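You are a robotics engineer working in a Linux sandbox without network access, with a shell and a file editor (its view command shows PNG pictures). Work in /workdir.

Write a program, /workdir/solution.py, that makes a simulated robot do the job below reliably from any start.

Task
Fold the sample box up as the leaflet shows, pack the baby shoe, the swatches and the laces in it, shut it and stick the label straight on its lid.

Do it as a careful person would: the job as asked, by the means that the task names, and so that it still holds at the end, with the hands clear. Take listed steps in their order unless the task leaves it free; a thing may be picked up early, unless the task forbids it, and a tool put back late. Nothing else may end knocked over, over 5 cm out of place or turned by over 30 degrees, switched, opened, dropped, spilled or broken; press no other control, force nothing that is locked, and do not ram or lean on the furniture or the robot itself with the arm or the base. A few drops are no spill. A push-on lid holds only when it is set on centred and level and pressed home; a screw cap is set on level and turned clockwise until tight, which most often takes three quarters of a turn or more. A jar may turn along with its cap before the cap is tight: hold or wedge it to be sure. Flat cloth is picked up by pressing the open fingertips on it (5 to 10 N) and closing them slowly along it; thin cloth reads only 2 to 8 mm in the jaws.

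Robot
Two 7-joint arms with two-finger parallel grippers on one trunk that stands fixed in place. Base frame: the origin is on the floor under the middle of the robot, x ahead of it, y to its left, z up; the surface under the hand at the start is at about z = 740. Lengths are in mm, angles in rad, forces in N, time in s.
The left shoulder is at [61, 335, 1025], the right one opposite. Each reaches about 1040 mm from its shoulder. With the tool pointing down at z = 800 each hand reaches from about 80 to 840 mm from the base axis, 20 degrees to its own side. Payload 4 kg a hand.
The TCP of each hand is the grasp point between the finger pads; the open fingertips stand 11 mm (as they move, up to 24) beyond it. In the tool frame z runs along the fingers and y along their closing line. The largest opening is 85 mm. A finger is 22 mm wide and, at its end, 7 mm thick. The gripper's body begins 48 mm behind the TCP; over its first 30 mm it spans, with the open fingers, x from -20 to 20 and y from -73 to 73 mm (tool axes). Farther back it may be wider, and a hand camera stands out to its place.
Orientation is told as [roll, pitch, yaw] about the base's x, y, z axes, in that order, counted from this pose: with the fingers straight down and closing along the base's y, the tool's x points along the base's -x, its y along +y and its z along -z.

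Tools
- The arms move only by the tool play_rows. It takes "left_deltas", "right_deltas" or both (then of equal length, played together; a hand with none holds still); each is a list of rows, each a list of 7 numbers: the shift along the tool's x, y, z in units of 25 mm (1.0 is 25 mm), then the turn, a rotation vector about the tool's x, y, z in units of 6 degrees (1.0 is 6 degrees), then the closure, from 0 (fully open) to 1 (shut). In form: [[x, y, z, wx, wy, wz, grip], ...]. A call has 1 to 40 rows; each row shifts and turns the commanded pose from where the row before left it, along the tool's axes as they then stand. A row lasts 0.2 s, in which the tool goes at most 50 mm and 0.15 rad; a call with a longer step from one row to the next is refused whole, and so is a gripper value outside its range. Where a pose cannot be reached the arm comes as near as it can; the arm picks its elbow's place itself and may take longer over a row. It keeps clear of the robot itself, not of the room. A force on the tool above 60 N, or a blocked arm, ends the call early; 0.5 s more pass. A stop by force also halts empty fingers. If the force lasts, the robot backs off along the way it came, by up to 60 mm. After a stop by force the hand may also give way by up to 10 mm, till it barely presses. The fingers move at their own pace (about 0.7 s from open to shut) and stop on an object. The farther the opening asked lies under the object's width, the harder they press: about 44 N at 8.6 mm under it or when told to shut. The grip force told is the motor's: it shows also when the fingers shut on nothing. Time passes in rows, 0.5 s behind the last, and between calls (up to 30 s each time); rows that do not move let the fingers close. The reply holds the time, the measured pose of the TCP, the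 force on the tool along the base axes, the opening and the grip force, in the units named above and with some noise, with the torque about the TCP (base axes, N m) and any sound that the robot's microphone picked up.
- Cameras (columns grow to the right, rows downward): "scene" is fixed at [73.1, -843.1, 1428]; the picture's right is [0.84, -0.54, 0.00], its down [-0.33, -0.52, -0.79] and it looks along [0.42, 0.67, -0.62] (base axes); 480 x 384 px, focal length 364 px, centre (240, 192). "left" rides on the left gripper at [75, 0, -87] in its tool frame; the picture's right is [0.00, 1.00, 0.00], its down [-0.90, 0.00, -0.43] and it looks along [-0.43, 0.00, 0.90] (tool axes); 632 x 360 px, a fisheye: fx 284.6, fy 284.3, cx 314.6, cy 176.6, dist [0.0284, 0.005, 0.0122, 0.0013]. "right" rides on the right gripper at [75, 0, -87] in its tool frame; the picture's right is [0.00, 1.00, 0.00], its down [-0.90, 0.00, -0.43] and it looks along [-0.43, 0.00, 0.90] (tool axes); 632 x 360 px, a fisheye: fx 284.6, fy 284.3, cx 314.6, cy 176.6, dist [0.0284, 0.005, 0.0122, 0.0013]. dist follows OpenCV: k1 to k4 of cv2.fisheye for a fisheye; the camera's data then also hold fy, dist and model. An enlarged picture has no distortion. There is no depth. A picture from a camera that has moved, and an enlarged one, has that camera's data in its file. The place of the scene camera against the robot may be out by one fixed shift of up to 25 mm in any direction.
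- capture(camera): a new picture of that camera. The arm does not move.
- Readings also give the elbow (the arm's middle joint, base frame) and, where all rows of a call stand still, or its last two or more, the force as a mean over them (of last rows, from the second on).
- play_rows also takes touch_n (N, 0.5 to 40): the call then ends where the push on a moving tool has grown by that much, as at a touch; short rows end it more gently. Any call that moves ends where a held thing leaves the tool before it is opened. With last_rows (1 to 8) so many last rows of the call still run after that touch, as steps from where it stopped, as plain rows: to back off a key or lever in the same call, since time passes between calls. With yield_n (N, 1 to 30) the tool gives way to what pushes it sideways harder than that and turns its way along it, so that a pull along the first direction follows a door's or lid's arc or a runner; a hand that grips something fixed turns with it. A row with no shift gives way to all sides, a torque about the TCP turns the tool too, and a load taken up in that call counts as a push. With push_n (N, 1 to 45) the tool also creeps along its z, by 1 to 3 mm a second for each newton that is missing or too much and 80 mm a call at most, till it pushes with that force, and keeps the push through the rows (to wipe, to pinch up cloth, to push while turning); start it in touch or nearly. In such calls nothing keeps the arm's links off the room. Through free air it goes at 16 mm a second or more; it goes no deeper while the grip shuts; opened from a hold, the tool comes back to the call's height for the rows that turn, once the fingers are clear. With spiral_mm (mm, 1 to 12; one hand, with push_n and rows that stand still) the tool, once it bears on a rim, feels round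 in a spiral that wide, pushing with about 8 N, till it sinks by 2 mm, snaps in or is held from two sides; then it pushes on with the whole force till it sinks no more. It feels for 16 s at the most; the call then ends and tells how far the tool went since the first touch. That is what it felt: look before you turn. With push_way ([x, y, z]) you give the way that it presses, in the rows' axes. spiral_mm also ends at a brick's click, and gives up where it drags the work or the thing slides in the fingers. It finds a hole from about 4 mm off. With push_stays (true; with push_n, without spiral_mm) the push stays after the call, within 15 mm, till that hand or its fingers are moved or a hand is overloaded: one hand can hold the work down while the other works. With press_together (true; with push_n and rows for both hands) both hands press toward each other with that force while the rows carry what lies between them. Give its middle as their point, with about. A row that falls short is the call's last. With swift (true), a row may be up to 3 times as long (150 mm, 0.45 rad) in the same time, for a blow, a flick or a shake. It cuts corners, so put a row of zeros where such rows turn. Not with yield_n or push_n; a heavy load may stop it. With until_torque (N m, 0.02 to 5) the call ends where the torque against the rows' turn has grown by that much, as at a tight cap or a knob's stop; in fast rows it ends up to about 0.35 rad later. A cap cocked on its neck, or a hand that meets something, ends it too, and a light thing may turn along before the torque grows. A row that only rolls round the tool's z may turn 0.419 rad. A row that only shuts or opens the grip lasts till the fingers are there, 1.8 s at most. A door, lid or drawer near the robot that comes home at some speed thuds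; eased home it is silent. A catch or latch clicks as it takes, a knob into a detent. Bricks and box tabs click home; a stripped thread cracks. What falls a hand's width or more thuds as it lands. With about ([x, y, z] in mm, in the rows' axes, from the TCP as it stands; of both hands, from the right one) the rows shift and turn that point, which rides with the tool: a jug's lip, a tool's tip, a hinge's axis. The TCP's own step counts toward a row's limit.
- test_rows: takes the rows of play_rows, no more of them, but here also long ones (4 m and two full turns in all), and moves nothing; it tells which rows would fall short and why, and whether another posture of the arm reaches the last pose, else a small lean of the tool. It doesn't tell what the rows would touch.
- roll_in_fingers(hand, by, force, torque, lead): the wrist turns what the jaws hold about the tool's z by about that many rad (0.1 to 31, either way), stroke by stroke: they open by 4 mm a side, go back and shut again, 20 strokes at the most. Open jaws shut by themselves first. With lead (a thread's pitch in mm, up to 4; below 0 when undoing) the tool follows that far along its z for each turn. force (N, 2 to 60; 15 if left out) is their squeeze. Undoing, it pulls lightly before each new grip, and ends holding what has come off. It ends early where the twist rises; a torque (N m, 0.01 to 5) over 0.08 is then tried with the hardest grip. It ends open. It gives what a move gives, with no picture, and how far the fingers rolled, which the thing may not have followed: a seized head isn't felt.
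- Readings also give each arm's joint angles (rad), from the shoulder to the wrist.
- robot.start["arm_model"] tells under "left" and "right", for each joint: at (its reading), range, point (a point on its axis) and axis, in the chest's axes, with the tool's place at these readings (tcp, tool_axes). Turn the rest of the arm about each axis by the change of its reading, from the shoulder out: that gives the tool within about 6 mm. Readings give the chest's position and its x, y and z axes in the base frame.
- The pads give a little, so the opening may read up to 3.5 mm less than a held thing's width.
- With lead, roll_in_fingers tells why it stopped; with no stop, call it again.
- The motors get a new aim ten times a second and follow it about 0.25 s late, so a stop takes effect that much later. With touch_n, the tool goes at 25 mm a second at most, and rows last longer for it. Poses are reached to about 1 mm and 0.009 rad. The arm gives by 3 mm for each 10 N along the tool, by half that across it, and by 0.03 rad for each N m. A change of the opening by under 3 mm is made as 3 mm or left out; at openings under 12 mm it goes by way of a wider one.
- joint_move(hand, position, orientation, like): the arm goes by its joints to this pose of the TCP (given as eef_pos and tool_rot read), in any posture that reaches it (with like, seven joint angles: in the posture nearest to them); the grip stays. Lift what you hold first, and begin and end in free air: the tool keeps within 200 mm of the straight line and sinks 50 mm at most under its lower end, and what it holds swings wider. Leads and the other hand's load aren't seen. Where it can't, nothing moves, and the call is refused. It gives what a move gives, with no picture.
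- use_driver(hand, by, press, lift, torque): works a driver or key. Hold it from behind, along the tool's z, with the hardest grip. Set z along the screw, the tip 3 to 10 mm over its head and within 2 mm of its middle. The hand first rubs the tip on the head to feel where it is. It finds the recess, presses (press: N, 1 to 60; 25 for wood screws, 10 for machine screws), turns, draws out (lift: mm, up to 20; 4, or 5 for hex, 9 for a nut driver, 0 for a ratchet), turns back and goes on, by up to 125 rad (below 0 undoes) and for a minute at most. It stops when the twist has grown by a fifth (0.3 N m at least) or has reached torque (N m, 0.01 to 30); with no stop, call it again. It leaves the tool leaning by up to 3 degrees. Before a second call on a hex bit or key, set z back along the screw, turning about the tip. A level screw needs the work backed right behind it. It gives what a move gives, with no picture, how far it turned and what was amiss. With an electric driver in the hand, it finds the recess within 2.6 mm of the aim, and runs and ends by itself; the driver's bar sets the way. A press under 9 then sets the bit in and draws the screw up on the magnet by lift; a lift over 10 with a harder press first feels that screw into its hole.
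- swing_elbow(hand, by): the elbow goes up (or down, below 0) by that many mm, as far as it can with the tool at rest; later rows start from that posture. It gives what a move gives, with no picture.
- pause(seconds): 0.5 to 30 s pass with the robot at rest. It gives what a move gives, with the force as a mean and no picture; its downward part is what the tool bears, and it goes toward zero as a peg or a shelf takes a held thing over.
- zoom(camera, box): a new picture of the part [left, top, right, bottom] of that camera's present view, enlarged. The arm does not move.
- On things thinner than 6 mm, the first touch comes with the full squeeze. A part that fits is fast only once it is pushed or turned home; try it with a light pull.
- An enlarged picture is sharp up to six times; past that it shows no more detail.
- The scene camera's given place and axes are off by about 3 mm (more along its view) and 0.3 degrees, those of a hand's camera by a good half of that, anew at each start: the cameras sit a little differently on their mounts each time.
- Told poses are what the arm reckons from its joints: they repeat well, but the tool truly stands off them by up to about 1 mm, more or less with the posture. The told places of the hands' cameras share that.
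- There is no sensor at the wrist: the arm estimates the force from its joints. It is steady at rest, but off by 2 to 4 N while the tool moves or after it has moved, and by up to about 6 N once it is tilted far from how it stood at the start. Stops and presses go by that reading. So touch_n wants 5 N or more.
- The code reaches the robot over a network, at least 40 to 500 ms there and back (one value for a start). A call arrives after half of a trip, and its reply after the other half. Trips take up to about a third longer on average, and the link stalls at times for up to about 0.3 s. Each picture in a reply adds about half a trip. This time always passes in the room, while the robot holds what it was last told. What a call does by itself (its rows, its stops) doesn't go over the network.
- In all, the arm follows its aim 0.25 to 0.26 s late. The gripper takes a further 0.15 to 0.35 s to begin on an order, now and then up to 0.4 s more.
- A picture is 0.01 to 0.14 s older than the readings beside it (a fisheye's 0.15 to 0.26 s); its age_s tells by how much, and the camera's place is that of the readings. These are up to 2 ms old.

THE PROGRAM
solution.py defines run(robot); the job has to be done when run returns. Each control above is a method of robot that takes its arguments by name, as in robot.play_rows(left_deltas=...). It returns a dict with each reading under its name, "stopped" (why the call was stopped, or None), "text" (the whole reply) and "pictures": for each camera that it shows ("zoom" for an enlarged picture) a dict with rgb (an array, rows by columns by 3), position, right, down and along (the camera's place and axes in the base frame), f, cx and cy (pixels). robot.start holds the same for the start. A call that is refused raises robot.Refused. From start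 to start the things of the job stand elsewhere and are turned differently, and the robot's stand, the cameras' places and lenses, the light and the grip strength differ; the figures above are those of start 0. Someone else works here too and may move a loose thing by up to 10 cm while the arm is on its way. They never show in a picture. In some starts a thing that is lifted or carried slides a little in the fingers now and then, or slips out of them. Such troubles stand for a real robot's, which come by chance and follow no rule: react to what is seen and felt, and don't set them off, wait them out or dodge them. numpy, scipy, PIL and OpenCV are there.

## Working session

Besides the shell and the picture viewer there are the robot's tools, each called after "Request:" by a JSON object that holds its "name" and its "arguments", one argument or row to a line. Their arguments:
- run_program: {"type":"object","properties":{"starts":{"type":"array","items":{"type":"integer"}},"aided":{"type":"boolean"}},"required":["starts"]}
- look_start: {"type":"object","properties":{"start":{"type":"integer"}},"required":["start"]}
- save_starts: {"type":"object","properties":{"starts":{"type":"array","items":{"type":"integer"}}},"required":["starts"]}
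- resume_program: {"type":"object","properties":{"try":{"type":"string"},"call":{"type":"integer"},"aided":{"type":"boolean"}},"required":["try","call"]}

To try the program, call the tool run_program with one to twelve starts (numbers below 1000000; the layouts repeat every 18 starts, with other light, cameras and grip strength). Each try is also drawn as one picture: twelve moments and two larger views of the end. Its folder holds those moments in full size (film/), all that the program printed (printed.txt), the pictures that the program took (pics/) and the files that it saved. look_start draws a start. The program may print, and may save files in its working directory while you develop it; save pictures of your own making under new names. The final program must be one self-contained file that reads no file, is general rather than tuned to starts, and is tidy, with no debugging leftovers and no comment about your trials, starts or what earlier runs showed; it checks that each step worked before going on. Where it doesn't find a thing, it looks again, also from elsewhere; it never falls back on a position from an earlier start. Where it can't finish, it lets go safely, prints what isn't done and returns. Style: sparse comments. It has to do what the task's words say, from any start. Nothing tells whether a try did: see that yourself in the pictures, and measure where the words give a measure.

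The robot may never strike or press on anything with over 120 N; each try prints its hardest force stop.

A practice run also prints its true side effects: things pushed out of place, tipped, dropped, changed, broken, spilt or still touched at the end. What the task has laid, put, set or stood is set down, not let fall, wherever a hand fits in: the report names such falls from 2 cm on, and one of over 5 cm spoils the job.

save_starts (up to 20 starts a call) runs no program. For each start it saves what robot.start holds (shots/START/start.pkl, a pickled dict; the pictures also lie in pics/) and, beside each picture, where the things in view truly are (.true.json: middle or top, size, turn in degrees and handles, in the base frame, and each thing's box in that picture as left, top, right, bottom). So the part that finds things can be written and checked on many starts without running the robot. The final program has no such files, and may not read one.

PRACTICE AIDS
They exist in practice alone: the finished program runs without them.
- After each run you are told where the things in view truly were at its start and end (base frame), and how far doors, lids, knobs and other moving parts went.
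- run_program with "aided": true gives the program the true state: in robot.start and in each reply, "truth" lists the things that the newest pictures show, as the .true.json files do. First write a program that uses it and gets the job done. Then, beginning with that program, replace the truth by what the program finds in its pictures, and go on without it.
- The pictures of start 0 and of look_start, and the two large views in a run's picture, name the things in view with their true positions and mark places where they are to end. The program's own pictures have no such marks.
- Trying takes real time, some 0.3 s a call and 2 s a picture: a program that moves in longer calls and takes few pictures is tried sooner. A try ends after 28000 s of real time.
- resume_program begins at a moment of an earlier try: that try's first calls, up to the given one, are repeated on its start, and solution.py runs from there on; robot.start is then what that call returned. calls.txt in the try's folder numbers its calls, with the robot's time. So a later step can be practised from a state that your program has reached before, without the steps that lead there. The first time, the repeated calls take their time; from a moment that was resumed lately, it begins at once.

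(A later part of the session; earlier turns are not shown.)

Request:
{"name": "run_program", "arguments": {
  "starts": [9,13,5,10,2],
  "aided": true
}}

```text
start 9: the program ran to its end; ended at 21 s after 12 calls; force stops 0; side effects: none; picture: runs/042_start9/film.png
truly, at the start (base frame, mm): sample box middle [373.0, 96.0, 741.0], turned -96.0 degrees; baby shoe middle [266.0, -158.0, 762.0], turned 166.0 degrees; sample box inside top [377.0, 95.0, 743.0], turned -96.0 degrees; swatches middle [583.0, -207.0, 748.0], turned -103.0 degrees; laces middle [298.0, 326.0, 749.0], turned 101.0 degrees; label middle [454.0, 423.0, 815.0], turned -95.0 degrees; label feeder middle [491.0, 420.0, 777.0], turned -95.0 degrees; sample box right outer wall middle [361.0, -31.0, 741.0], turned to 0.0 degrees (shut 90.0, open 0.0); sample box right wall top middle [357.0, -68.0, 741.0], turned to 0.0 degrees (shut 90.0, open 0.0); sample box right inner wall middle [353.0, -105.0, 741.0], turned to 0.0 degrees (shut 90.0, open 0.0); sample box right back ear middle [458.0, -32.0, 741.0], turned to 0.0 degrees (shut 90.0, open 0.0); sample box left inner wall middle [394.0, 296.0, 741.0], turned to 0.0 degrees (shut 90.0, open 0.0); sample box right front ear middle [265.0, -13.0, 741.0], turned to -0.0 degrees (shut 90.0, open 0.0); sample box left wall top middle [390.0, 260.0, 741.0], turned to 0.0 degrees (shut 90.0, open 0.0); sample box back wall middle [471.0, 86.0, 741.0], turned to 0.0 degrees (shut 90.0, open 0.0); sample box front wall middle [276.0, 105.0, 741.0], turned to 0.0 degrees (shut 90.0, open 0.0)
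truly, at the end (base frame, mm): sample box middle [373.0, 96.0, 741.0], turned -96.0 degrees; baby shoe middle [266.0, -158.0, 762.0], turned 166.0 degrees; sample box inside top [377.0, 95.0, 743.0], turned -96.0 degrees; swatches middle [583.0, -207.0, 748.0], turned -103.0 degrees; laces middle [298.0, 326.0, 749.0], turned 101.0 degrees; label middle [454.0, 423.0, 815.0], turned -95.0 degrees; label feeder middle [491.0, 420.0, 777.0], turned -95.0 degrees; leaflet middle [739.0, -275.0, 873.0], turned -90.0 degrees; football boot middle [433.0, -358.0, 775.0], turned 90.0 degrees; sample box left inner wall middle [394.0, 296.0, 741.0], turned to 0.0 degrees (shut 90.0, open 0.0); sample box right lid wing middle [557.0, -31.0, 741.0], turned to 0.0 degrees (shut 90.0, open 0.0); sample box left wall top middle [390.0, 260.0, 741.0], turned to 0.0 degrees (shut 90.0, open 0.0); sample box right back ear middle [458.0, -32.0, 741.0], turned to 0.0 degrees (shut 90.0, open 0.0); sample box left back ear middle [482.0, 204.0, 741.0], turned to 0.0 degrees (shut 90.0, open 0.0); sample box left outer wall middle [386.0, 222.0, 741.0], turned to 0.0 degrees (shut 90.0, open 0.0); sample box right inner wall middle [353.0, -105.0, 741.0], turned to 0.0 degrees (shut 90.0, open 0.0)
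truly, parts that move: sample box right outer wall turns from 90 (shut) to 0 (open) degrees: 0 at the start, 0 to 0 on the way, 0 at the end; sample box right wall top turns from 90 (shut) to 0 (open) degrees: 0 at the start, 0 to 0 on the way, 0 at the end; sample box right inner wall turns from 90 (shut) to 0 (open) degrees: 0 at the start, 0 to 0 on the way, 0 at the end; sample box right back ear turns from 90 (shut) to 0 (open) degrees: 0 at the start, 0 to 0 on the way, 0 at the end; sample box left inner wall turns from 90 (shut) to 0 (open) degrees: 0 at the start, 0 to 0 on the way, 0 at the end; sample box right front ear turns from 90 (shut) to 0 (open) degrees: -0 at the start, -0 to -0 on the way, -0 at the end; sample box left wall top turns from 90 (shut) to 0 (open) degrees: 0 at the start, 0 to 0 on the way, 0 at the end; sample box back wall turns from 90 (shut) to 0 (open) degrees: 0 at the start, 0 to 0 on the way, 0 at the end

start 13: the program ran to its end; ended at 23 s after 12 calls; force stops 0; side effects: none; picture: runs/042_start13/film.png
truly, at the start (base frame, mm): sample box middle [376.0, -65.0, 741.0], turned -94.0 degrees; baby shoe middle [333.0, -393.0, 762.0], turned 62.0 degrees; sample box inside top [380.0, -65.0, 743.0], turned -94.0 degrees; swatches middle [458.0, -433.0, 748.0], turned 109.0 degrees; laces middle [290.0, 190.0, 749.0], turned 91.0 degrees; label middle [482.0, 255.0, 815.0], turned -123.0 degrees; label feeder middle [513.0, 234.0, 777.0], turned -123.0 degrees; sample box left inner wall middle [391.0, 136.0, 741.0], turned to 0.0 degrees (shut 90.0, open 0.0); sample box left wall top middle [388.0, 99.0, 741.0], turned to 0.0 degrees (shut 90.0, open 0.0); leaflet middle [739.0, -459.0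, 873.0], turned -90.0 degrees; sample box left outer wall middle [385.0, 62.0, 741.0], turned to 0.0 degrees (shut 90.0, open 0.0); sample box left back ear middle [481.0, 46.0, 741.0], turned to 0.0 degrees (shut 90.0, open 0.0); sample box right back ear middle [463.0, -191.0, 741.0], turned to 0.0 degrees (shut 90.0, open 0.0); sample box right inner wall middle [361.0, -266.0, 741.0], turned to 0.0 degrees (shut 90.0, open 0.0); sample box right lid wing middle [562.0, -187.0, 741.0], turned to 0.0 degrees (shut 90.0, open 0.0); sample box right wall top middle [363.0, -229.0, 741.0], turned to 0.0 degrees (shut 90.0, open 0.0)
truly, at the end (base frame, mm): sample box middle [376.0, -65.0, 741.0], turned -94.0 degrees; baby shoe middle [333.0, -393.0, 762.0], turned 62.0 degrees; sample box inside top [380.0, -65.0, 743.0], turned -94.0 degrees; swatches middle [458.0, -433.0, 748.0], turned 109.0 degrees; laces middle [290.0, 190.0, 749.0], turned 91.0 degrees; label middle [482.0, 255.0, 815.0], turned -123.0 degrees; football boot middle [433.0, -558.0, 775.0], turned 90.0 degrees; label feeder middle [513.0, 234.0, 777.0], turned -123.0 degrees; sample box left inner wall middle [391.0, 136.0, 741.0], turned to 0.0 degrees (shut 90.0, open 0.0); leaflet middle [739.0, -459.0, 873.0], turned -90.0 degrees; sample box left wall top middle [388.0, 99.0, 741.0], turned to 0.0 degrees (shut 90.0, open 0.0); sample box left back ear middle [481.0, 46.0, 741.0], turned to 0.0 degrees (shut 90.0, open 0.0); sample box right inner wall middle [361.0, -266.0, 741.0], turned to 0.0 degrees (shut 90.0, open 0.0); sample box left lid wing middle [579.0, 27.0, 741.0], turned to 0.0 degrees (shut 90.0, open 0.0); sample box left outer wall middle [385.0, 62.0, 741.0], turned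 to 0.0 degrees (shut 90.0, open 0.0); sample box right wall top middle [363.0, -229.0, 741.0], turned to 0.0 degrees (shut 90.0, open 0.0)
truly, parts that move: sample box left inner wall turns from 90 (shut) to 0 (open) degrees: 0 at the start, 0 to 0 on the way, 0 at the end; sample box left wall top turns from 90 (shut) to 0 (open) degrees: 0 at the start, 0 to 0 on the way, 0 at the end; sample box left outer wall turns from 90 (shut) to 0 (open) degrees: 0 at the start, 0 to 0 on the way, 0 at the end; sample box left back ear turns from 90 (shut) to 0 (open) degrees: 0 at the start, 0 to 0 on the way, 0 at the end; sample box right back ear turns from 90 (shut) to 0 (open) degrees: 0 at the start, 0 to 0 on the way, 0 at the end; sample box right inner wall turns from 90 (shut) to 0 (open) degrees: 0 at the start, 0 to 0 on the way, 0 at the end; sample box right lid wing turns from 90 (shut) to 0 (open) degrees: 0 at the start, 0 to 0 on the way, 0 at the end; sample box right wall top turns from 90 (shut) to 0 (open) degrees: 0 at the start, 0 to 0 on the way, 0 at the end

start 5: the program ran to its end; ended at 21 s after 12 calls; force stops 0; side effects: none; picture: runs/042_start5/film.png
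truly, at the start (base frame, mm): sample box middle [510.0, 13.0, 741.0], turned -109.0 degrees; baby shoe middle [478.0, -330.0, 762.0], turned 98.0 degrees; sample box inside top [514.0, 12.0, 743.0], turned -109.0 degrees; swatches middle [622.0, -310.0, 748.0], turned -54.0 degrees; laces middle [457.0, 311.0, 749.0], turned 53.0 degrees; label middle [546.0, 346.0, 815.0], turned -74.0 degrees; sample box right inner wall middle [444.0, -177.0, 741.0], turned to 0.0 degrees (shut 90.0, open 0.0); sample box right back ear middle [562.0, -131.0, 741.0], turned to 0.0 degrees (shut 90.0, open 0.0); sample box right wall top middle [456.0, -143.0, 741.0], turned to 0.0 degrees (shut 90.0, open 0.0); sample box right outer wall middle [468.0, -107.0, 741.0], turned to 0.0 degrees (shut 90.0, open 0.0); sample box right lid wing middle [659.0, -153.0, 741.0], turned to 0.0 degrees (shut 90.0, open 0.0); football boot middle [583.0, -458.0, 775.0], turned 90.0 degrees; sample box right front ear middle [380.0, -67.0, 741.0], turned to -0.0 degrees (shut 90.0, open 0.0); sample box back wall middle [603.0, -20.0, 741.0], turned to -0.0 degrees (shut 90.0, open 0.0); sample box left front ear middle [458.0, 157.0, 741.0], turned to -0.0 degrees (shut 90.0, open 0.0); sample box lid middle [694.0, -51.0, 741.0], turned to -0.0 degrees (shut 90.0, open 0.0)
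truly, at the end (base frame, mm): sample box middle [510.0, 13.0, 741.0], turned -109.0 degrees; baby shoe middle [478.0, -330.0, 762.0], turned 98.0 degrees; sample box inside top [514.0, 12.0, 743.0], turned -109.0 degrees; swatches middle [622.0, -310.0, 748.0], turned -54.0 degrees; laces middle [457.0, 311.0, 749.0], turned 53.0 degrees; label middle [546.0, 346.0, 815.0], turned -74.0 degrees; label feeder middle [581.0, 356.0, 777.0], turned -74.0 degrees; football boot middle [583.0, -458.0, 775.0], turned 90.0 degrees; leaflet middle [889.0, -375.0, 873.0], turned -90.0 degrees; sample box right lid wing middle [659.0, -153.0, 741.0], turned to 0.0 degrees (shut 90.0, open 0.0); sample box left inner wall middle [577.0, 203.0, 741.0], turned to 0.0 degrees (shut 90.0, open 0.0); sample box right back ear middle [562.0, -131.0, 741.0], turned to 0.0 degrees (shut 90.0, open 0.0); sample box left wall top middle [565.0, 168.0, 741.0], turned to 0.0 degrees (shut 90.0, open 0.0); sample box left outer wall middle [552.0, 133.0, 741.0], turned to 0.0 degrees (shut 90.0, open 0.0); sample box right inner wall middle [444.0, -177.0, 741.0], turned to 0.0 degrees (shut 90.0, open 0.0); sample box left front ear middle [458.0, 157.0, 741.0], turned to -0.0 degrees (shut 90.0, open 0.0)
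truly, parts that move: sample box right inner wall turns from 90 (shut) to 0 (open) degrees: 0 at the start, 0 to 0 on the way, 0 at the end; sample box right back ear turns from 90 (shut) to 0 (open) degrees: 0 at the start, 0 to 0 on the way, 0 at the end; sample box right wall top turns from 90 (shut) to 0 (open) degrees: 0 at the start, 0 to 0 on the way, 0 at the end; sample box right outer wall turns from 90 (shut) to 0 (open) degrees: 0 at the start, 0 to 0 on the way, 0 at the end; sample box right lid wing turns from 90 (shut) to 0 (open) degrees: 0 at the start, 0 to 0 on the way, 0 at the end; sample box right front ear turns from 90 (shut) to 0 (open) degrees: -0 at the start, -0 to -0 on the way, -0 at the end; sample box back wall turns from 90 (shut) to 0 (open) degrees: -0 at the start, -0 to -0 on the way, -0 at the end; sample box left front ear turns from 90 (shut) to 0 (open) degrees: -0 at the start, -0 to -0 on the way, -0 at the end

start 10: the program ran to its end; ended at 23 s after 12 calls; force stops 0; side effects: none; picture: runs/042_start10/film.png
truly, at the start (base frame, mm): sample box middle [495.0, 68.0, 741.0], turned -116.0 degrees; baby shoe middle [697.0, -179.0, 762.0], turned 101.0 degrees; sample box inside top [498.0, 67.0, 743.0], turned -116.0 degrees; swatches middle [521.0, -162.0, 748.0], turned 102.0 degrees; laces middle [463.0, 332.0, 749.0], turned -10.0 degrees; label middle [657.0, 386.0, 815.0], turned -115.0 degrees; sample box right wall top middle [423.0, -80.0, 741.0], turned to 0.0 degrees (shut 90.0, open 0.0); sample box right inner wall middle [407.0, -113.0, 741.0], turned to 0.0 degrees (shut 90.0, open 0.0); sample box right outer wall middle [439.0, -47.0, 741.0], turned to 0.0 degrees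 (shut 90.0, open 0.0); sample box right back ear middle [530.0, -81.0, 741.0], turned to 0.0 degrees (shut 90.0, open 0.0); sample box right front ear middle [356.0, 3.0, 741.0], turned to -0.0 degrees (shut 90.0, open 0.0); sample box left front ear middle [459.0, 217.0, 741.0], turned to -0.0 degrees (shut 90.0, open 0.0); sample box right lid wing middle [624.0, -113.0, 741.0], turned to 0.0 degrees (shut 90.0, open 0.0); sample box back wall middle [583.0, 26.0, 741.0], turned to -0.0 degrees (shut 90.0, open 0.0); sample box left inner wall middle [583.0, 250.0, 741.0], turned to 0.0 degrees (shut 90.0, open 0.0); sample box left wall top middle [567.0, 217.0, 741.0], turned to 0.0 degrees (shut 90.0, open 0.0)
truly, at the end (base frame, mm): sample box middle [495.0, 68.0, 741.0], turned -116.0 degrees; baby shoe middle [697.0, -179.0, 762.0], turned 101.0 degrees; sample box inside top [498.0, 67.0, 743.0], turned -116.0 degrees; swatches middle [521.0, -162.0, 748.0], turned 102.0 degrees; laces middle [463.0, 332.0, 749.0], turned -10.0 degrees; label middle [657.0, 386.0, 815.0], turned -115.0 degrees; sample box right back ear middle [530.0, -81.0, 741.0], turned to 0.0 degrees (shut 90.0, open 0.0); label feeder middle [690.0, 370.0, 777.0], turned -115.0 degrees; sample box right lid wing middle [624.0, -113.0, 741.0], turned to 0.0 degrees (shut 90.0, open 0.0); sample box right inner wall middle [407.0, -113.0, 741.0], turned to 0.0 degrees (shut 90.0, open 0.0); sample box right wall top middle [423.0, -80.0, 741.0], turned to 0.0 degrees (shut 90.0, open 0.0); sample box right outer wall middle [439.0, -47.0, 741.0], turned to 0.0 degrees (shut 90.0, open 0.0); football boot middle [583.0, -408.0, 775.0], turned 90.0 degrees; sample box lid middle [670.0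, -16.0, 741.0], turned to -0.0 degrees (shut 90.0, open 0.0); sample box back wall middle [583.0, 26.0, 741.0], turned to -0.0 degrees (shut 90.0, open 0.0); sample box left inner wall middle [583.0, 250.0, 741.0], turned to 0.0 degrees (shut 90.0, open 0.0)
truly, parts that move: sample box right wall top turns from 90 (shut) to 0 (open) degrees: 0 at the start, 0 to 0 on the way, 0 at the end; sample box right inner wall turns from 90 (shut) to 0 (open) degrees: 0 at the start, 0 to 0 on the way, 0 at the end; sample box right outer wall turns from 90 (shut) to 0 (open) degrees: 0 at the start, 0 to 0 on the way, 0 at the end; sample box right back ear turns from 90 (shut) to 0 (open) degrees: 0 at the start, 0 to 0 on the way, 0 at the end; sample box right front ear turns from 90 (shut) to 0 (open) degrees: -0 at the start, -0 to -0 on the way, -0 at the end; sample box left front ear turns from 90 (shut) to 0 (open) degrees: -0 at the start, -0 to -0 on the way, -0 at the end; sample box right lid wing turns from 90 (shut) to 0 (open) degrees: 0 at the start, 0 to 0 on the way, 0 at the end; sample box back wall turns from 90 (shut) to 0 (open) degrees: -0 at the start, -0 to -0 on the way, -0 at the end

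start 2: the program ran to its end; ended at 24 s after 12 calls; force stops 0; side effects: none; picture: runs/042_start2/film.png
truly, at the start (base frame, mm): sample box middle [400.0, 37.0, 741.0], turned -74.0 degrees; baby shoe middle [383.0, -278.0, 762.0], turned -141.0 degrees; sample box inside top [404.0, 38.0, 743.0], turned -74.0 degrees; swatches middle [564.0, -266.0, 748.0], turned -74.0 degrees; laces middle [315.0, 320.0, 749.0], turned -136.0 degrees; label middle [536.0, 310.0, 815.0], turned -62.0 degrees; sample box left back ear middle [460.0, 178.0, 741.0], turned to 0.0 degrees (shut 90.0, open 0.0); sample box left lid wing middle [558.0, 194.0, 741.0], turned to 0.0 degrees (shut 90.0, open 0.0); label feeder middle [569.0, 327.0, 777.0], turned -62.0 degrees; sample box back wall middle [494.0, 64.0, 741.0], turned to -0.0 degrees (shut 90.0, open 0.0); sample box lid middle [587.0, 90.0, 741.0], turned to -0.0 degrees (shut 90.0, open 0.0); sample box left outer wall middle [365.0, 159.0, 741.0], turned to 0.0 degrees (shut 90.0, open 0.0); sample box left wall top middle [355.0, 195.0, 741.0], turned to 0.0 degrees (shut 90.0, open 0.0); sample box left inner wall middle [344.0, 231.0, 741.0], turned to 0.0 degrees (shut 90.0, open 0.0); sample box tuck flap middle [676.0, 115.0, 741.0], turned to -0.0 degrees (shut 90.0, open 0.0); sample box right inner wall middle [455.0, -157.0, 741.0], turned to 0.0 degrees (shut 90.0, open 0.0)
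truly, at the end (base frame, mm): sample box middle [400.0, 37.0, 741.0], turned -74.0 degrees; baby shoe middle [383.0, -278.0, 762.0], turned -141.0 degrees; sample box inside top [404.0, 38.0, 743.0], turned -74.0 degrees; swatches middle [564.0, -266.0, 748.0], turned -74.0 degrees; laces middle [315.0, 320.0, 749.0], turned -136.0 degrees; label middle [536.0, 310.0, 815.0], turned -62.0 degrees; label feeder middle [569.0, 327.0, 777.0], turned -62.0 degrees; leaflet middle [739.0, -375.0, 873.0], turned -90.0 degrees; football boot middle [433.0, -458.0, 775.0], turned 90.0 degrees; sample box left lid wing middle [558.0, 194.0, 741.0], turned to 0.0 degrees (shut 90.0, open 0.0); sample box right inner wall middle [455.0, -157.0, 741.0], turned to 0.0 degrees (shut 90.0, open 0.0); sample box right wall top middle [445.0, -122.0, 741.0], turned to 0.0 degrees (shut 90.0, open 0.0); sample box left back ear middle [460.0, 178.0, 741.0], turned to 0.0 degrees (shut 90.0, open 0.0); sample box right back ear middle [525.0, -51.0, 741.0], turned to 0.0 degrees (shut 90.0, open 0.0); sample box right outer wall middle [435.0, -86.0, 741.0], turned to 0.0 degrees (shut 90.0, open 0.0); sample box tuck flap middle [676.0, 115.0, 741.0], turned to -0.0 degrees (shut 90.0, open 0.0)
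truly, parts that move: sample box left back ear turns from 90 (shut) to 0 (open) degrees: 0 at the start, 0 to 0 on the way, 0 at the end; sample box left lid wing turns from 90 (shut) to 0 (open) degrees: 0 at the start, 0 to 0 on the way, 0 at the end; sample box back wall turns from 90 (shut) to 0 (open) degrees: -0 at the start, -0 to -0 on the way, -0 at the end; sample box lid turns from 90 (shut) to 0 (open) degrees: -0 at the start, -0 to -0 on the way, -0 at the end; sample box left outer wall turns from 90 (shut) to 0 (open) degrees: 0 at the start, 0 to 0 on the way, 0 at the end; sample box left wall top turns from 90 (shut) to 0 (open) degrees: 0 at the start, 0 to 0 on the way, 0 at the end; sample box left inner wall turns from 90 (shut) to 0 (open) degrees: 0 at the start, 0 to 0 on the way, 0 at the end; sample box tuck flap turns from 90 (shut) to 0 (open) degrees: -0 at the start, -0 to -0 on the way, -0 at the end
```

```bash
cd /workdir; ls; ls dev; wc -l dev/*.py; cat dev/core.py
```

```text
__pycache__
dev
pics
runs
shots
solution.py
start0
tmp
aid.py
base.py
cam.py
core.py
dbg.py
e1.py
e10.py
e11.py
e12.py
e13.py
e14.py
e15.py
e16.py
e17.py
e2.py
e3.py
e4.py
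e5.py
e6.py
e7.py
e8.py
e9.py
eye.py
fake.py
fk2.py
fk3.py
fold.py
kin.py
label.py
land.py
lay.py
mk.sh
mont.py
ops.py
pack.py
r1.py
r2.py
r3.py
r4.py
r5.py
r6.py
r7.py
tools.py
v1.py
v2.py
    25 dev/aid.py
   122 dev/base.py
    34 dev/cam.py
   197 dev/core.py
    65 dev/dbg.py
    30 dev/e1.py
    31 dev/e10.py
    78 dev/e11.py
    62 dev/e12.py
    48 dev/e13.py
    56 dev/e14.py
    46 dev/e15.py
    53 dev/e16.py
    23 dev/e17.py
    56 dev/e2.py
    32 dev/e3.py
    90 dev/e4.py
    94 dev/e5.py
    44 dev/e6.py
    30 dev/e7.py
    19 dev/e8.py
    17 dev/e9.py
   152 dev/eye.py
    51 dev/fake.py
     9 dev/fk2.py
    19 dev/fk3.py
   184 dev/fold.py
    31 dev/kin.py
    38 dev/label.py
    21 dev/land.py
    31 dev/lay.py
    15 dev/mont.py
    79 dev/ops.py
    92 dev/pack.py
    23 dev/r1.py
    83 dev/r2.py
    80 dev/r3.py
    64 dev/r4.py
   147 dev/r5.py
    65 dev/r6.py
    39 dev/r7.py
    23 dev/tools.py
    38 dev/v1.py
    25 dev/v2.py
  2561 total
import math

import cv2
import numpy as np
from scipy.optimize import least_squares
from scipy.spatial.transform import Rotation as Rot

R0 = np.diag([-1.0, 1.0, -1.0])
TABLE = 740.0
CARD = 2.8
L, R = 1, -1
NAME = {L: 'left', R: 'right'}


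def V(*a):
    return np.array(a, float)


def unit(v):
    v = np.asarray(v, float)
    return v / np.linalg.norm(v)


def cs(deg):
    return V(math.cos(math.radians(deg)), math.sin(math.radians(deg)))


def turn(axis, deg):
    return cv2.Rodrigues(np.asarray(axis, float) * math.radians(deg))[0]


def rz(deg):
    return turn((0, 0, 1), deg)


def rotvec(M):
    return Rot.from_matrix(M).as_rotvec()


def wrap(deg, period=360.0):
    return (deg + period / 2) % period - period / 2


# ---------------------------------------------------------------- arms
# A hand pose is [x, y, z, yaw, lean_x, lean_y, gap]: the point between the fingertips, the turn about the
# tool's axis, the way the wrist leans from the vertical (degrees) and the opening.

def tip_len(gap):
    return float(np.interp(gap, [0, 21, 42, 64, 85], [23.8, 23.5, 21.6, 17.6, 10.8]))


def tool_axes(q):
    return turn((-q[5], q[4], 0), 1) @ rz(q[3]) @ R0


def tcp(q):
    M = tool_axes(q)
    return q[:3] - M[:, 2] * tip_len(q[6]), M


def posed(tip, M, gap, near):
    """The hand pose with the tool axes M, its yaw counted nearest to `near`."""
    up = -M[:, 2]
    side = np.hypot(*up[:2])
    lean = up[:2] / max(side, 1e-9) * math.degrees(math.atan2(side, up[2]))
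    flat = turn((-lean[1], lean[0], 0), -1) @ M @ R0
    return V(*tip, near + wrap(math.degrees(math.atan2(flat[1, 0], flat[0, 0])) - near), *lean, gap)


def shifted(q, d=(0, 0, 0), gap=None):
    q = q.copy()
    q[:3] += d
    if gap is not None:
        q[6] = gap
    return q


def raised(q, dz, gap=None):
    return shifted(q, (0, 0, dz), gap)


def backed(q, d, gap=None):
    return shifted(q, -tool_axes(q)[:, 2] * d, gap)


class Frame:
    """A place on the table: u ahead, v to the left, w up."""

    def __init__(self, x, y, yaw):
        self.o, self.yaw, self.M = V(x, y, TABLE), yaw, rz(yaw)

    def tilted(self, lift, pitch):
        """The same frame lifted, with its far end raised about the front crease."""
        F = Frame(*self.o[:2], self.yaw)
        F.M = self.M @ turn((0, -1, 0), pitch)
        F.o = self.at(-64, 0, lift) + F.M @ V(64, 0, 0)
        return F

    def grip(self, s, tip, up, camera, gap, yaw):
        m = V(1, s, 1)
        z, x = -self.M @ (unit(up) * m), self.M @ (unit(camera) * m)
        return posed(self.at(*(tip * m)), np.column_stack([x, np.cross(z, x), z]), gap, self.yaw + s * yaw)

    def at(self, *p):
        return self.o + self.M @ V(*p)

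    def local(self, p):
        return (np.asarray(p) - self.o) @ self.M

    def pose(self, s, u, v, w, yaw=0.0, lu=0.0, lv=0.0, gap=0.0):
        """Hand pose, written for the left side (s = L) and mirrored for the right."""
        return V(*self.at(u, s * v, w), self.yaw + s * yaw, *(self.M @ V(lu, s * lv, 0))[:2], gap)


class Arms:
    def __init__(self, robot):
        self.robot = robot
        self.last = robot.start
        self.aim = {}
        for h in NAME:
            roll = math.degrees(self.read(h, 'joint angles')[6])
            self.aim[h] = V(0, 0, 0, h * (150 - roll), 0, 0, self.width(h) if self.width(h) > 4 else 0)
            self.settle(h)

    def read(self, h, key):
        return self.last[NAME[h] + '_' + key]

    def force(self, h):
        return V(*self.read(h, 'wrist_force'))

    def width(self, h):
        return min(85.0, self.read(h, 'gripper_width'))

    def pose(self, h):
        M = Rot.from_euler('xyz', self.read(h, 'tool_rot')).as_matrix() @ R0
        gap = self.aim[h][6]
        return posed(V(*self.read(h, 'eef_pos')) + M[:, 2] * tip_len(gap), M, gap, self.aim[h][3])

    def settle(self, h):
        self.aim[h] = self.pose(h)

    @staticmethod
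    def steps(a, b, speed, spin):
        n = 1
        while True:
            ends = [tcp(a + (b - a) * i / n) for i in range(n + 1)]
            need = max(max(np.linalg.norm(q - p) / speed, math.degrees(np.linalg.norm(rotvec(M.T @ N))) / spin)
                       for (p, M), (q, N) in zip(ends, ends[1:]))
            if need <= 1.001:
                return n
            n = max(n + 1, math.ceil(n * need - 0.01))

    def rows(self, h, way, counts):
        q, out = self.aim[h], []
        p, M = tcp(q)
        for goal, n in zip(way, counts):
            for i in range(1, n + 1):
                mid = q + (goal - q) * i / n
                p1, M1 = tcp(mid)
                row = [*(p1 - p) @ M / 25, *np.degrees(rotvec(M.T @ M1)) / 6, 1 - goal[6] / 85]
                out.append(([float(x) for x in row], mid))
                p, M = p1, M1
            q = goal
        return out

    def go(self, ways, speed=40.0, spin=8.0, wait=0, abreast=False, **kw):
        """Moves the hands through their lists of poses at `speed` mm and `spin` degrees a row."""
        counts = {h: [self.steps(a, b, speed, spin) for a, b in zip([self.aim[h], *way], way)] for h, way in ways.items()}
        if abreast:
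            counts = dict.fromkeys(ways, np.max(list(counts.values()), 0))
        rows = {h: self.rows(h, way, counts[h]) for h, way in ways.items()}
        n = max(map(len, rows.values())) + wait
        for r in rows.values():
            r += [([0.0] * 6 + r[-1][0][6:], r[-1][1])] * (n - len(r))
        for i in range(0, n, 40):
            self.last = self.robot.play_rows(**{NAME[h] + '_deltas': [x[0] for x in r[i:i + 40]] for h, r in rows.items()}, **kw)
            cut = bool(self.last['stopped']) or 'out of reach' in self.last['text']
            for h, r in rows.items():
                self.aim[h] = r[min(n, i + 40) - 1][1]
                if cut:
                    self.settle(h)
            if cut:
                return False
        return True

    def move(self, h, *way, **kw):
        return self.go({h: way}, **kw)

    def pause(self, seconds):
        self.last = self.robot.pause(seconds=seconds)

    def repose(self, h, q, like):
        p, M = tcp(q)
        self.last = self.robot.joint_move(hand=NAME[h], position=[float(x) for x in p], like=[math.radians(a) for a in like],
                                          orientation=[float(a) for a in Rot.from_matrix(M @ R0).as_euler('xyz')])
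        self.aim[h] = shifted(q, gap=self.aim[h][6])
        self.settle(h)
```

```bash
cd /workdir; cat dev/ops.py dev/fold.py
```

```text
def travel(A, goals, z=130.0):
    """Up, across and down to the goals; ends at rest in free air."""
    ways = {}
    for h, q in goals.items():
        a = A.aim[h]
        ways[h] = [raised(a, max(0, TABLE + z - a[2])), raised(q, max(0, TABLE + z - q[2])), q]
    A.go(ways, speed=45, spin=8.4)
    for h in goals:
        A.settle(h)


def give(h, q):
    """The arm's compliance at a pose, in mm for each N."""
    r = V(q[0] - 60, q[1] - h * 330, 0) / 1000
    d, z = np.linalg.norm(r), V(0, 0, 1)
    side = np.cross(z, r)
    return (np.diag([0.7, 0.7, 0.3 + 1.05 * d * d]) + 0.9 * np.outer(side, side)
            + 0.48 * (np.outer(r, z) + np.outer(z, r)))


def pushing(h, q, f):
    """The aim at which the fingertip stands at q and pushes with the force f."""
    return shifted(q, give(h, q) @ np.asarray(f, float))


def press(A, h, q, n, bias=(0, 0, 0)):
    A.move(h, q, pushing(h, q, V(*bias) + (0, 0, -n)), speed=7)


class Crease:
    """Fingertip poses in the plane across a crease; e points from the crease out along the flat flap."""

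    def __init__(self, B, s, at, e, yaw):
        self.B, self.s, self.at, self.e, self.yaw = B, s, V(*at), V(*e), yaw
        self.out = B.M @ V(e[0], s * e[1], 0)

    def tip(self, x, w, lean=0.0, gap=0.0):
        return self.B.pose(self.s, *(self.at + self.e * x), w, self.yaw, *(self.e * lean), gap)

    def corner(self, a, r):
        c, sn = cs(a)
        return self.tip(r * c + 1.4 * sn + 6.5, 1.4 + r * sn - 1.4 * c)

    def vector(self, a, radial, along):
        c, sn = cs(a)
        return self.out * (radial * c - along * sn) + V(0, 0, radial * sn + along * c)


def arc(a0, a1, r, step=8.0):
    return np.linspace(a0, a1, int(abs(math.radians(a1 - a0)) * r / step) + 2)[1:]


def bear(A, h, n):
    """Lowers or lifts the hand till it bears down with n newtons."""
    for _ in range(3):
        more = n - A.force(h)[2]
        if abs(more) < 3:
            break
        A.move(h, raised(A.aim[h], -np.clip(0.5 * more, -10, 8)), speed=5)


def peel(A, h, C, length, squeeze, lift, ends):
    for attempt in range(3):
        down = pushing(h, C.corner(0, length + 7 + 3 * attempt), (0, 0, -4 - 2 * attempt))
        A.move(h, raised(down, 9), down, down, pushing(h, C.corner(0, length), C.vector(0, -squeeze(0), -3 - attempt)), speed=6)
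        off = (A.pose(h) - C.corner(0, length))[:3]
        log(A, 'push %.1f' % (off @ C.out), [h, -h], C.B)
        if off[2] < 1.6:
            break
        A.move(h, raised(A.pose(h), 8))
    length += np.clip(off @ C.out, -6, 4)
    P = lambda a: pushing(h, C.corner(a, length), C.vector(a, -squeeze(a), lift * min(1, a / 14) - 0.5))
    a0 = 0
    for a1 in ends:
        A.move(h, *map(P, [a0, *arc(a0, a1, length, 6 if a0 == 0 else 10)]))
        log(A, 'a%d' % a1, [h], C.B)
        a0 = a1


# ---------------------------------------------------------------- folding
def span(a, b, step):
    return np.linspace(a, b, int(abs(b - a) / step) + 2)[1:]


def front_grip(B, h, a, gap=0.0):
    e = V(-cs(a)[0], 0, cs(a)[1])
    return B.grip(h, V(-64, 50, 1.4) + 43 * e, e, (0, -1, 0), gap, 90)


def lid_grip(B, h, a, gap=0.0, bend=0.0):
    wall, e, v = V(cs(a)[0], 0, cs(a)[1]), V(cs(a + bend)[0], 0, cs(a + bend)[1]), V(0, 1, 0)
    c, s = cs(80)
    return B.grip(h, V(64, 62, 1.4) + 68.3 * wall + 110 * e, c * e + s * v, c * v - s * e, gap, 270)


def raise_front(A, B):
    h = R if B.at(-235, 0, 0)[1] > 0 else L
    hold = B.pose(-h, 10, -25, CARD + 2.8, 180, lu=8, lv=25)
    C = Crease(B, h, (-64, 30), (-1, 0), 90)
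    travel(A, {-h: raised(hold, 6), h: raised(C.corner(0, 74.5), 6)}, 80)
    see(A, 'front wall')
    press(A, -h, hold, 26, 6 * C.out)
    peel(A, h, C, 67.5, lambda a: 13 - a / 14, 3.5, (20, 82))
    A.pause(2)
    A.move(h, C.tip(45, 80), backed(front_grip(B, h, 64, 64), 45), front_grip(B, h, 64, 64), speed=25)
    log(A, 'at wall %d' % h, [h], B)
    A.move(h, front_grip(B, h, 64), wait=3)
    A.move(-h, backed(hold, 60), Frame(445, 0, 0).pose(-h, 60, 330, 220, 220, lv=45))
    log(A, 'pinched', [h], B)
    return h


def between(B, D, t):
    return Frame(*(B.o + (D.o - B.o) * t)[:2], B.yaw + (D.yaw - B.yaw) * t)


def raise_back(A, B, D, h):
    E = Frame(445, 0, 0)
    air = E.tilted(305, -16)
    A.go({h: [front_grip(B.tilted(240, 0), h, 56), front_grip(air, h, 25)], -h: [backed(lid_grip(air, -h, 0, 85), 100)]}, speed=35)
    see(A, 'back wall', 'lid')
    log(A, 'air', [h, -h], E)
    air = E.tilted(305, -21)
    A.move(-h, backed(lid_grip(air, -h, -2, 85), 90), lid_grip(air, -h, -2, 85), speed=30)
    log(A, 'air', [], E)
    A.move(-h, lid_grip(air, -h, -2), wait=3, speed=10)
    log(A, 'lid', [h, -h], E)

    def carry(start, end, n):
        """Both hands: share of the way to D, lift, pitch, front wall, back wall, lid."""
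        path = [(between(E, D, t).tilted(lift, pitch), f, b, lid) for t, lift, pitch, f, b, lid in np.linspace(start, end, n + 1)[1:]]
        A.go({h: [front_grip(F, h, f) for F, f, b, lid in path], -h: [lid_grip(F, -h, b, 0, lid) for F, f, b, lid in path]},
             abreast=True, speed=35)
        return end

    now = (0, 305, -21, 20, -2, 0)
    now = carry(now, (0, 130, 25, 143, 25, 0), 16)
    log(A, 'front over', [h, -h], E)
    A.pause(10)
    now = carry(now, (1, 70, 0, 90, 75, 0), 10)
    now = carry(now, (1, 0, 0, 80, 105, 0), 7)
    log(A, 'up', [h, -h], D)
    now = carry(now, (1, 0, 0, 76, 138, -40), 8)
    log(A, 'over', [h, -h], D)
    A.pause(2)
    now = carry(now, (1, 0, 0, 100, 90, -42), 8)
    now = carry(now, (1, 0, 0, 90, 88, -20), 3)
    bear(A, -h, 15)
    log(A, 'back', [h, -h], D)
    A.move(h, front_grip(D, h, 90, 30), wait=2)
    A.move(h, backed(A.aim[h], 60))
    log(A, 'free', [-h], D)


def ear_pose(B, s, end, a):
    c, sn = cs(a)
    off = 1.4 + 11 * abs(c) + 6 * max(sn, 0)
    return B.pose(s, end * (66 - 46 * sn + off * c), 90 + 46 * c + off * sn, np.interp(a, (0, 150), (24, 14)), 0, -2 - 12 * end * min(a / 90, 1), 25)


def behind_ear(B, s, end):
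    return B.pose(s, 90 * end - 3, 139, 26, 8, -8 * end, 25)


def fold_ear(A, B, s, end):
    first = behind_ear(B, s, end)
    A.move(s, backed(first, 65), first, *(ear_pose(B, s, end, a) for a in span(-10, 172, 20)), speed=30, wait=10)
    log(A, 'ear', [s], B)
    A.move(s, ear_pose(B, s, end, 130), ear_pose(B, s, end, 90), B.pose(s, end * 5, 120, 30, 0, -4 * end, 25), B.pose(s, 0, 160, 90, 0, 0, 25))
    log(A, 'off', [], B)


def erect_front(A, B, s):
    way = [B.pose(s, u, 55, w, 0, 0, 10) for u, w in ((-60, 110), (-110, 95), (-105, 45), (-74, 45))]
    A.move(s, *way, speed=30, wait=3)
    log(A, 'erect', [s], B)
    A.move(s, shifted(way[-1], B.M @ V(-12, 0, 0)), speed=5)
    A.move(s, way[1])
    log(A, 'erected', [], B)


def astride(B, s, v, w, lean, gap, tilt=20.0):
    """Jaws across the side wall, leaning outward by `lean` and toward the robot by `tilt`."""
    (c, sn), up, front = cs(tilt), V(0, *cs(90 - lean)), V(-1, 0, 0)
    return B.grip(s, V(1.4 * tilt, v, w), c * up + sn * front, c * front - sn * up, gap, 0)


def straddle(B, s, outer, inner, d, lean, gap=None):
    """The inner fingertip on the inner wall, d from the hem, and the outer one against the outer wall."""
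    c, sn = cs(lean)
    tip = V(93.3, 1.4) + 68 * cs(outer) + 6.8 * cs(outer + 10) + d * cs(inner) + 1.4 * cs(inner - 90)
    if gap is None:
        n = cs(outer - 90)
        gap = (2 - (tip - (93.3, 1.4)) @ n) / (V(c, -sn) @ n)
    return astride(B, s, *(tip + gap / 2 * V(c, -sn) + 3 * V(sn, c)), lean, gap)


def hem_grip(B, s, outer, inner, gap=0.0):
    """The pinch on the inner wall, with the outer and the inner wall at these angles to the table."""
    hem = V(93.3, 1.4) + 68 * cs(outer) + 6.8 * cs(0.85 * outer + 0.15 * inner)
    return B.pose(s, 0, *(hem + 43 * cs(inner)), 0, 0, 90 - inner, gap)


def fold_ears(A, B, s):
    travel(A, {s: backed(behind_ear(B, s, -1), 65)}, 110)
    see(A, NAME[s] + ' front ear', NAME[s] + ' back ear')
    fold_ear(A, B, s, -1)
    fold_ear(A, B, s, 1)
    if s == R:
        erect_front(A, B, s)


def lift_side(A, B, s):
    name = NAME[s]
    C = Crease(B, s, (0, 168.1), (0, 1), 0)
    A.move(s, C.tip(60, 100), raised(C.corner(0, 73), 8))
    log(A, 'ears', [s], B)
    see(A, name + ' inner wall', name + ' outer wall', name + ' wall top')
    peel(A, s, C, 66, lambda a: 11 - a / 20, 2.5, (20, 92))
    A.move(s, C.tip(45, 80), backed(hem_grip(B, s, 0, 64, 72), 45), hem_grip(B, s, 0, 64, 72), speed=25)
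    log(A, 'hem', [s], B)
    A.move(s, hem_grip(B, s, 0, 64), wait=3)
    log(A, 'pinched', [s], B)
    A.move(s, *(hem_grip(B, s, a, 64 + a / 2) for a in span(0, 76, 15)), speed=20)
    log(A, 'lifted', [s], B)
    A.move(s, hem_grip(B, s, 45, 82), hem_grip(B, s, 45, 82, 40), backed(hem_grip(B, s, 45, 82, 40), 45), speed=20)
    log(A, 'let go', [s], B)


def roll_side(A, B, s):
    A.move(s, astride(B, s, 215, 130, 25, 40), astride(B, s, 205, 72, 42, 40))
    A.move(s, *(straddle(B, s, *p) for p in ((40, 82, 34, 45, 40), (58, 104, 34, 45, 45), (74, 122, 38, 48, 55), (80, 138, 45, 48, 62))), speed=15)
    log(A, 'astride', [s], B)
    A.move(s, *(straddle(B, s, *p) for p in ((83, 152, 45, 45), (84, 166, 44, 40), (84, 180, 42, 32), (85, 200, 41, 22), (86, 220, 40, 12))), speed=6, spin=4)
    log(A, 'level', [s], B)
    A.move(s, *(straddle(B, s, *p) for p in ((88, 240, 40, 4), (90, 255, 42, 0))), speed=5, spin=4)
    log(A, 'down', [s], B)
    if A.force(s)[2] > 20:
        return False
    A.move(s, astride(B, s, 87.5, 18, 0, 15), speed=5)
    log(A, 'deep', [s], B)
    A.move(s, astride(B, s, 88, 6, 0, 15), speed=3)
    log(A, 'palm', [s], B)
    bear(A, s, 30)
    log(A, 'palm', [s], B)
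    A.move(s, shifted(A.aim[s], 2 * s * B.M[:, 1], 0), wait=2)
    log(A, 'squeezed', [s], B)
    bear(A, s, 42)
    log(A, 'pressed', [s], B)
    A.move(s, shifted(A.aim[s], gap=14), wait=2)
    log(A, 'loose', [s], B)
    A.move(s, astride(B, s, 90, 40, 0, 14), speed=10)
    log(A, 'up', [s], B)
    A.move(s, astride(B, s, 90, 40, 0, 30), wait=2)
    log(A, 'open', [s], B)
    survey(A, 'side')
    return SEEN.get(NAME[s] + ' wall top', 0) > 70


def wall_grip(B, s, gap=0.0):
    return B.pose(s, -10, 90, 48, 0, 0, 0, gap)
```

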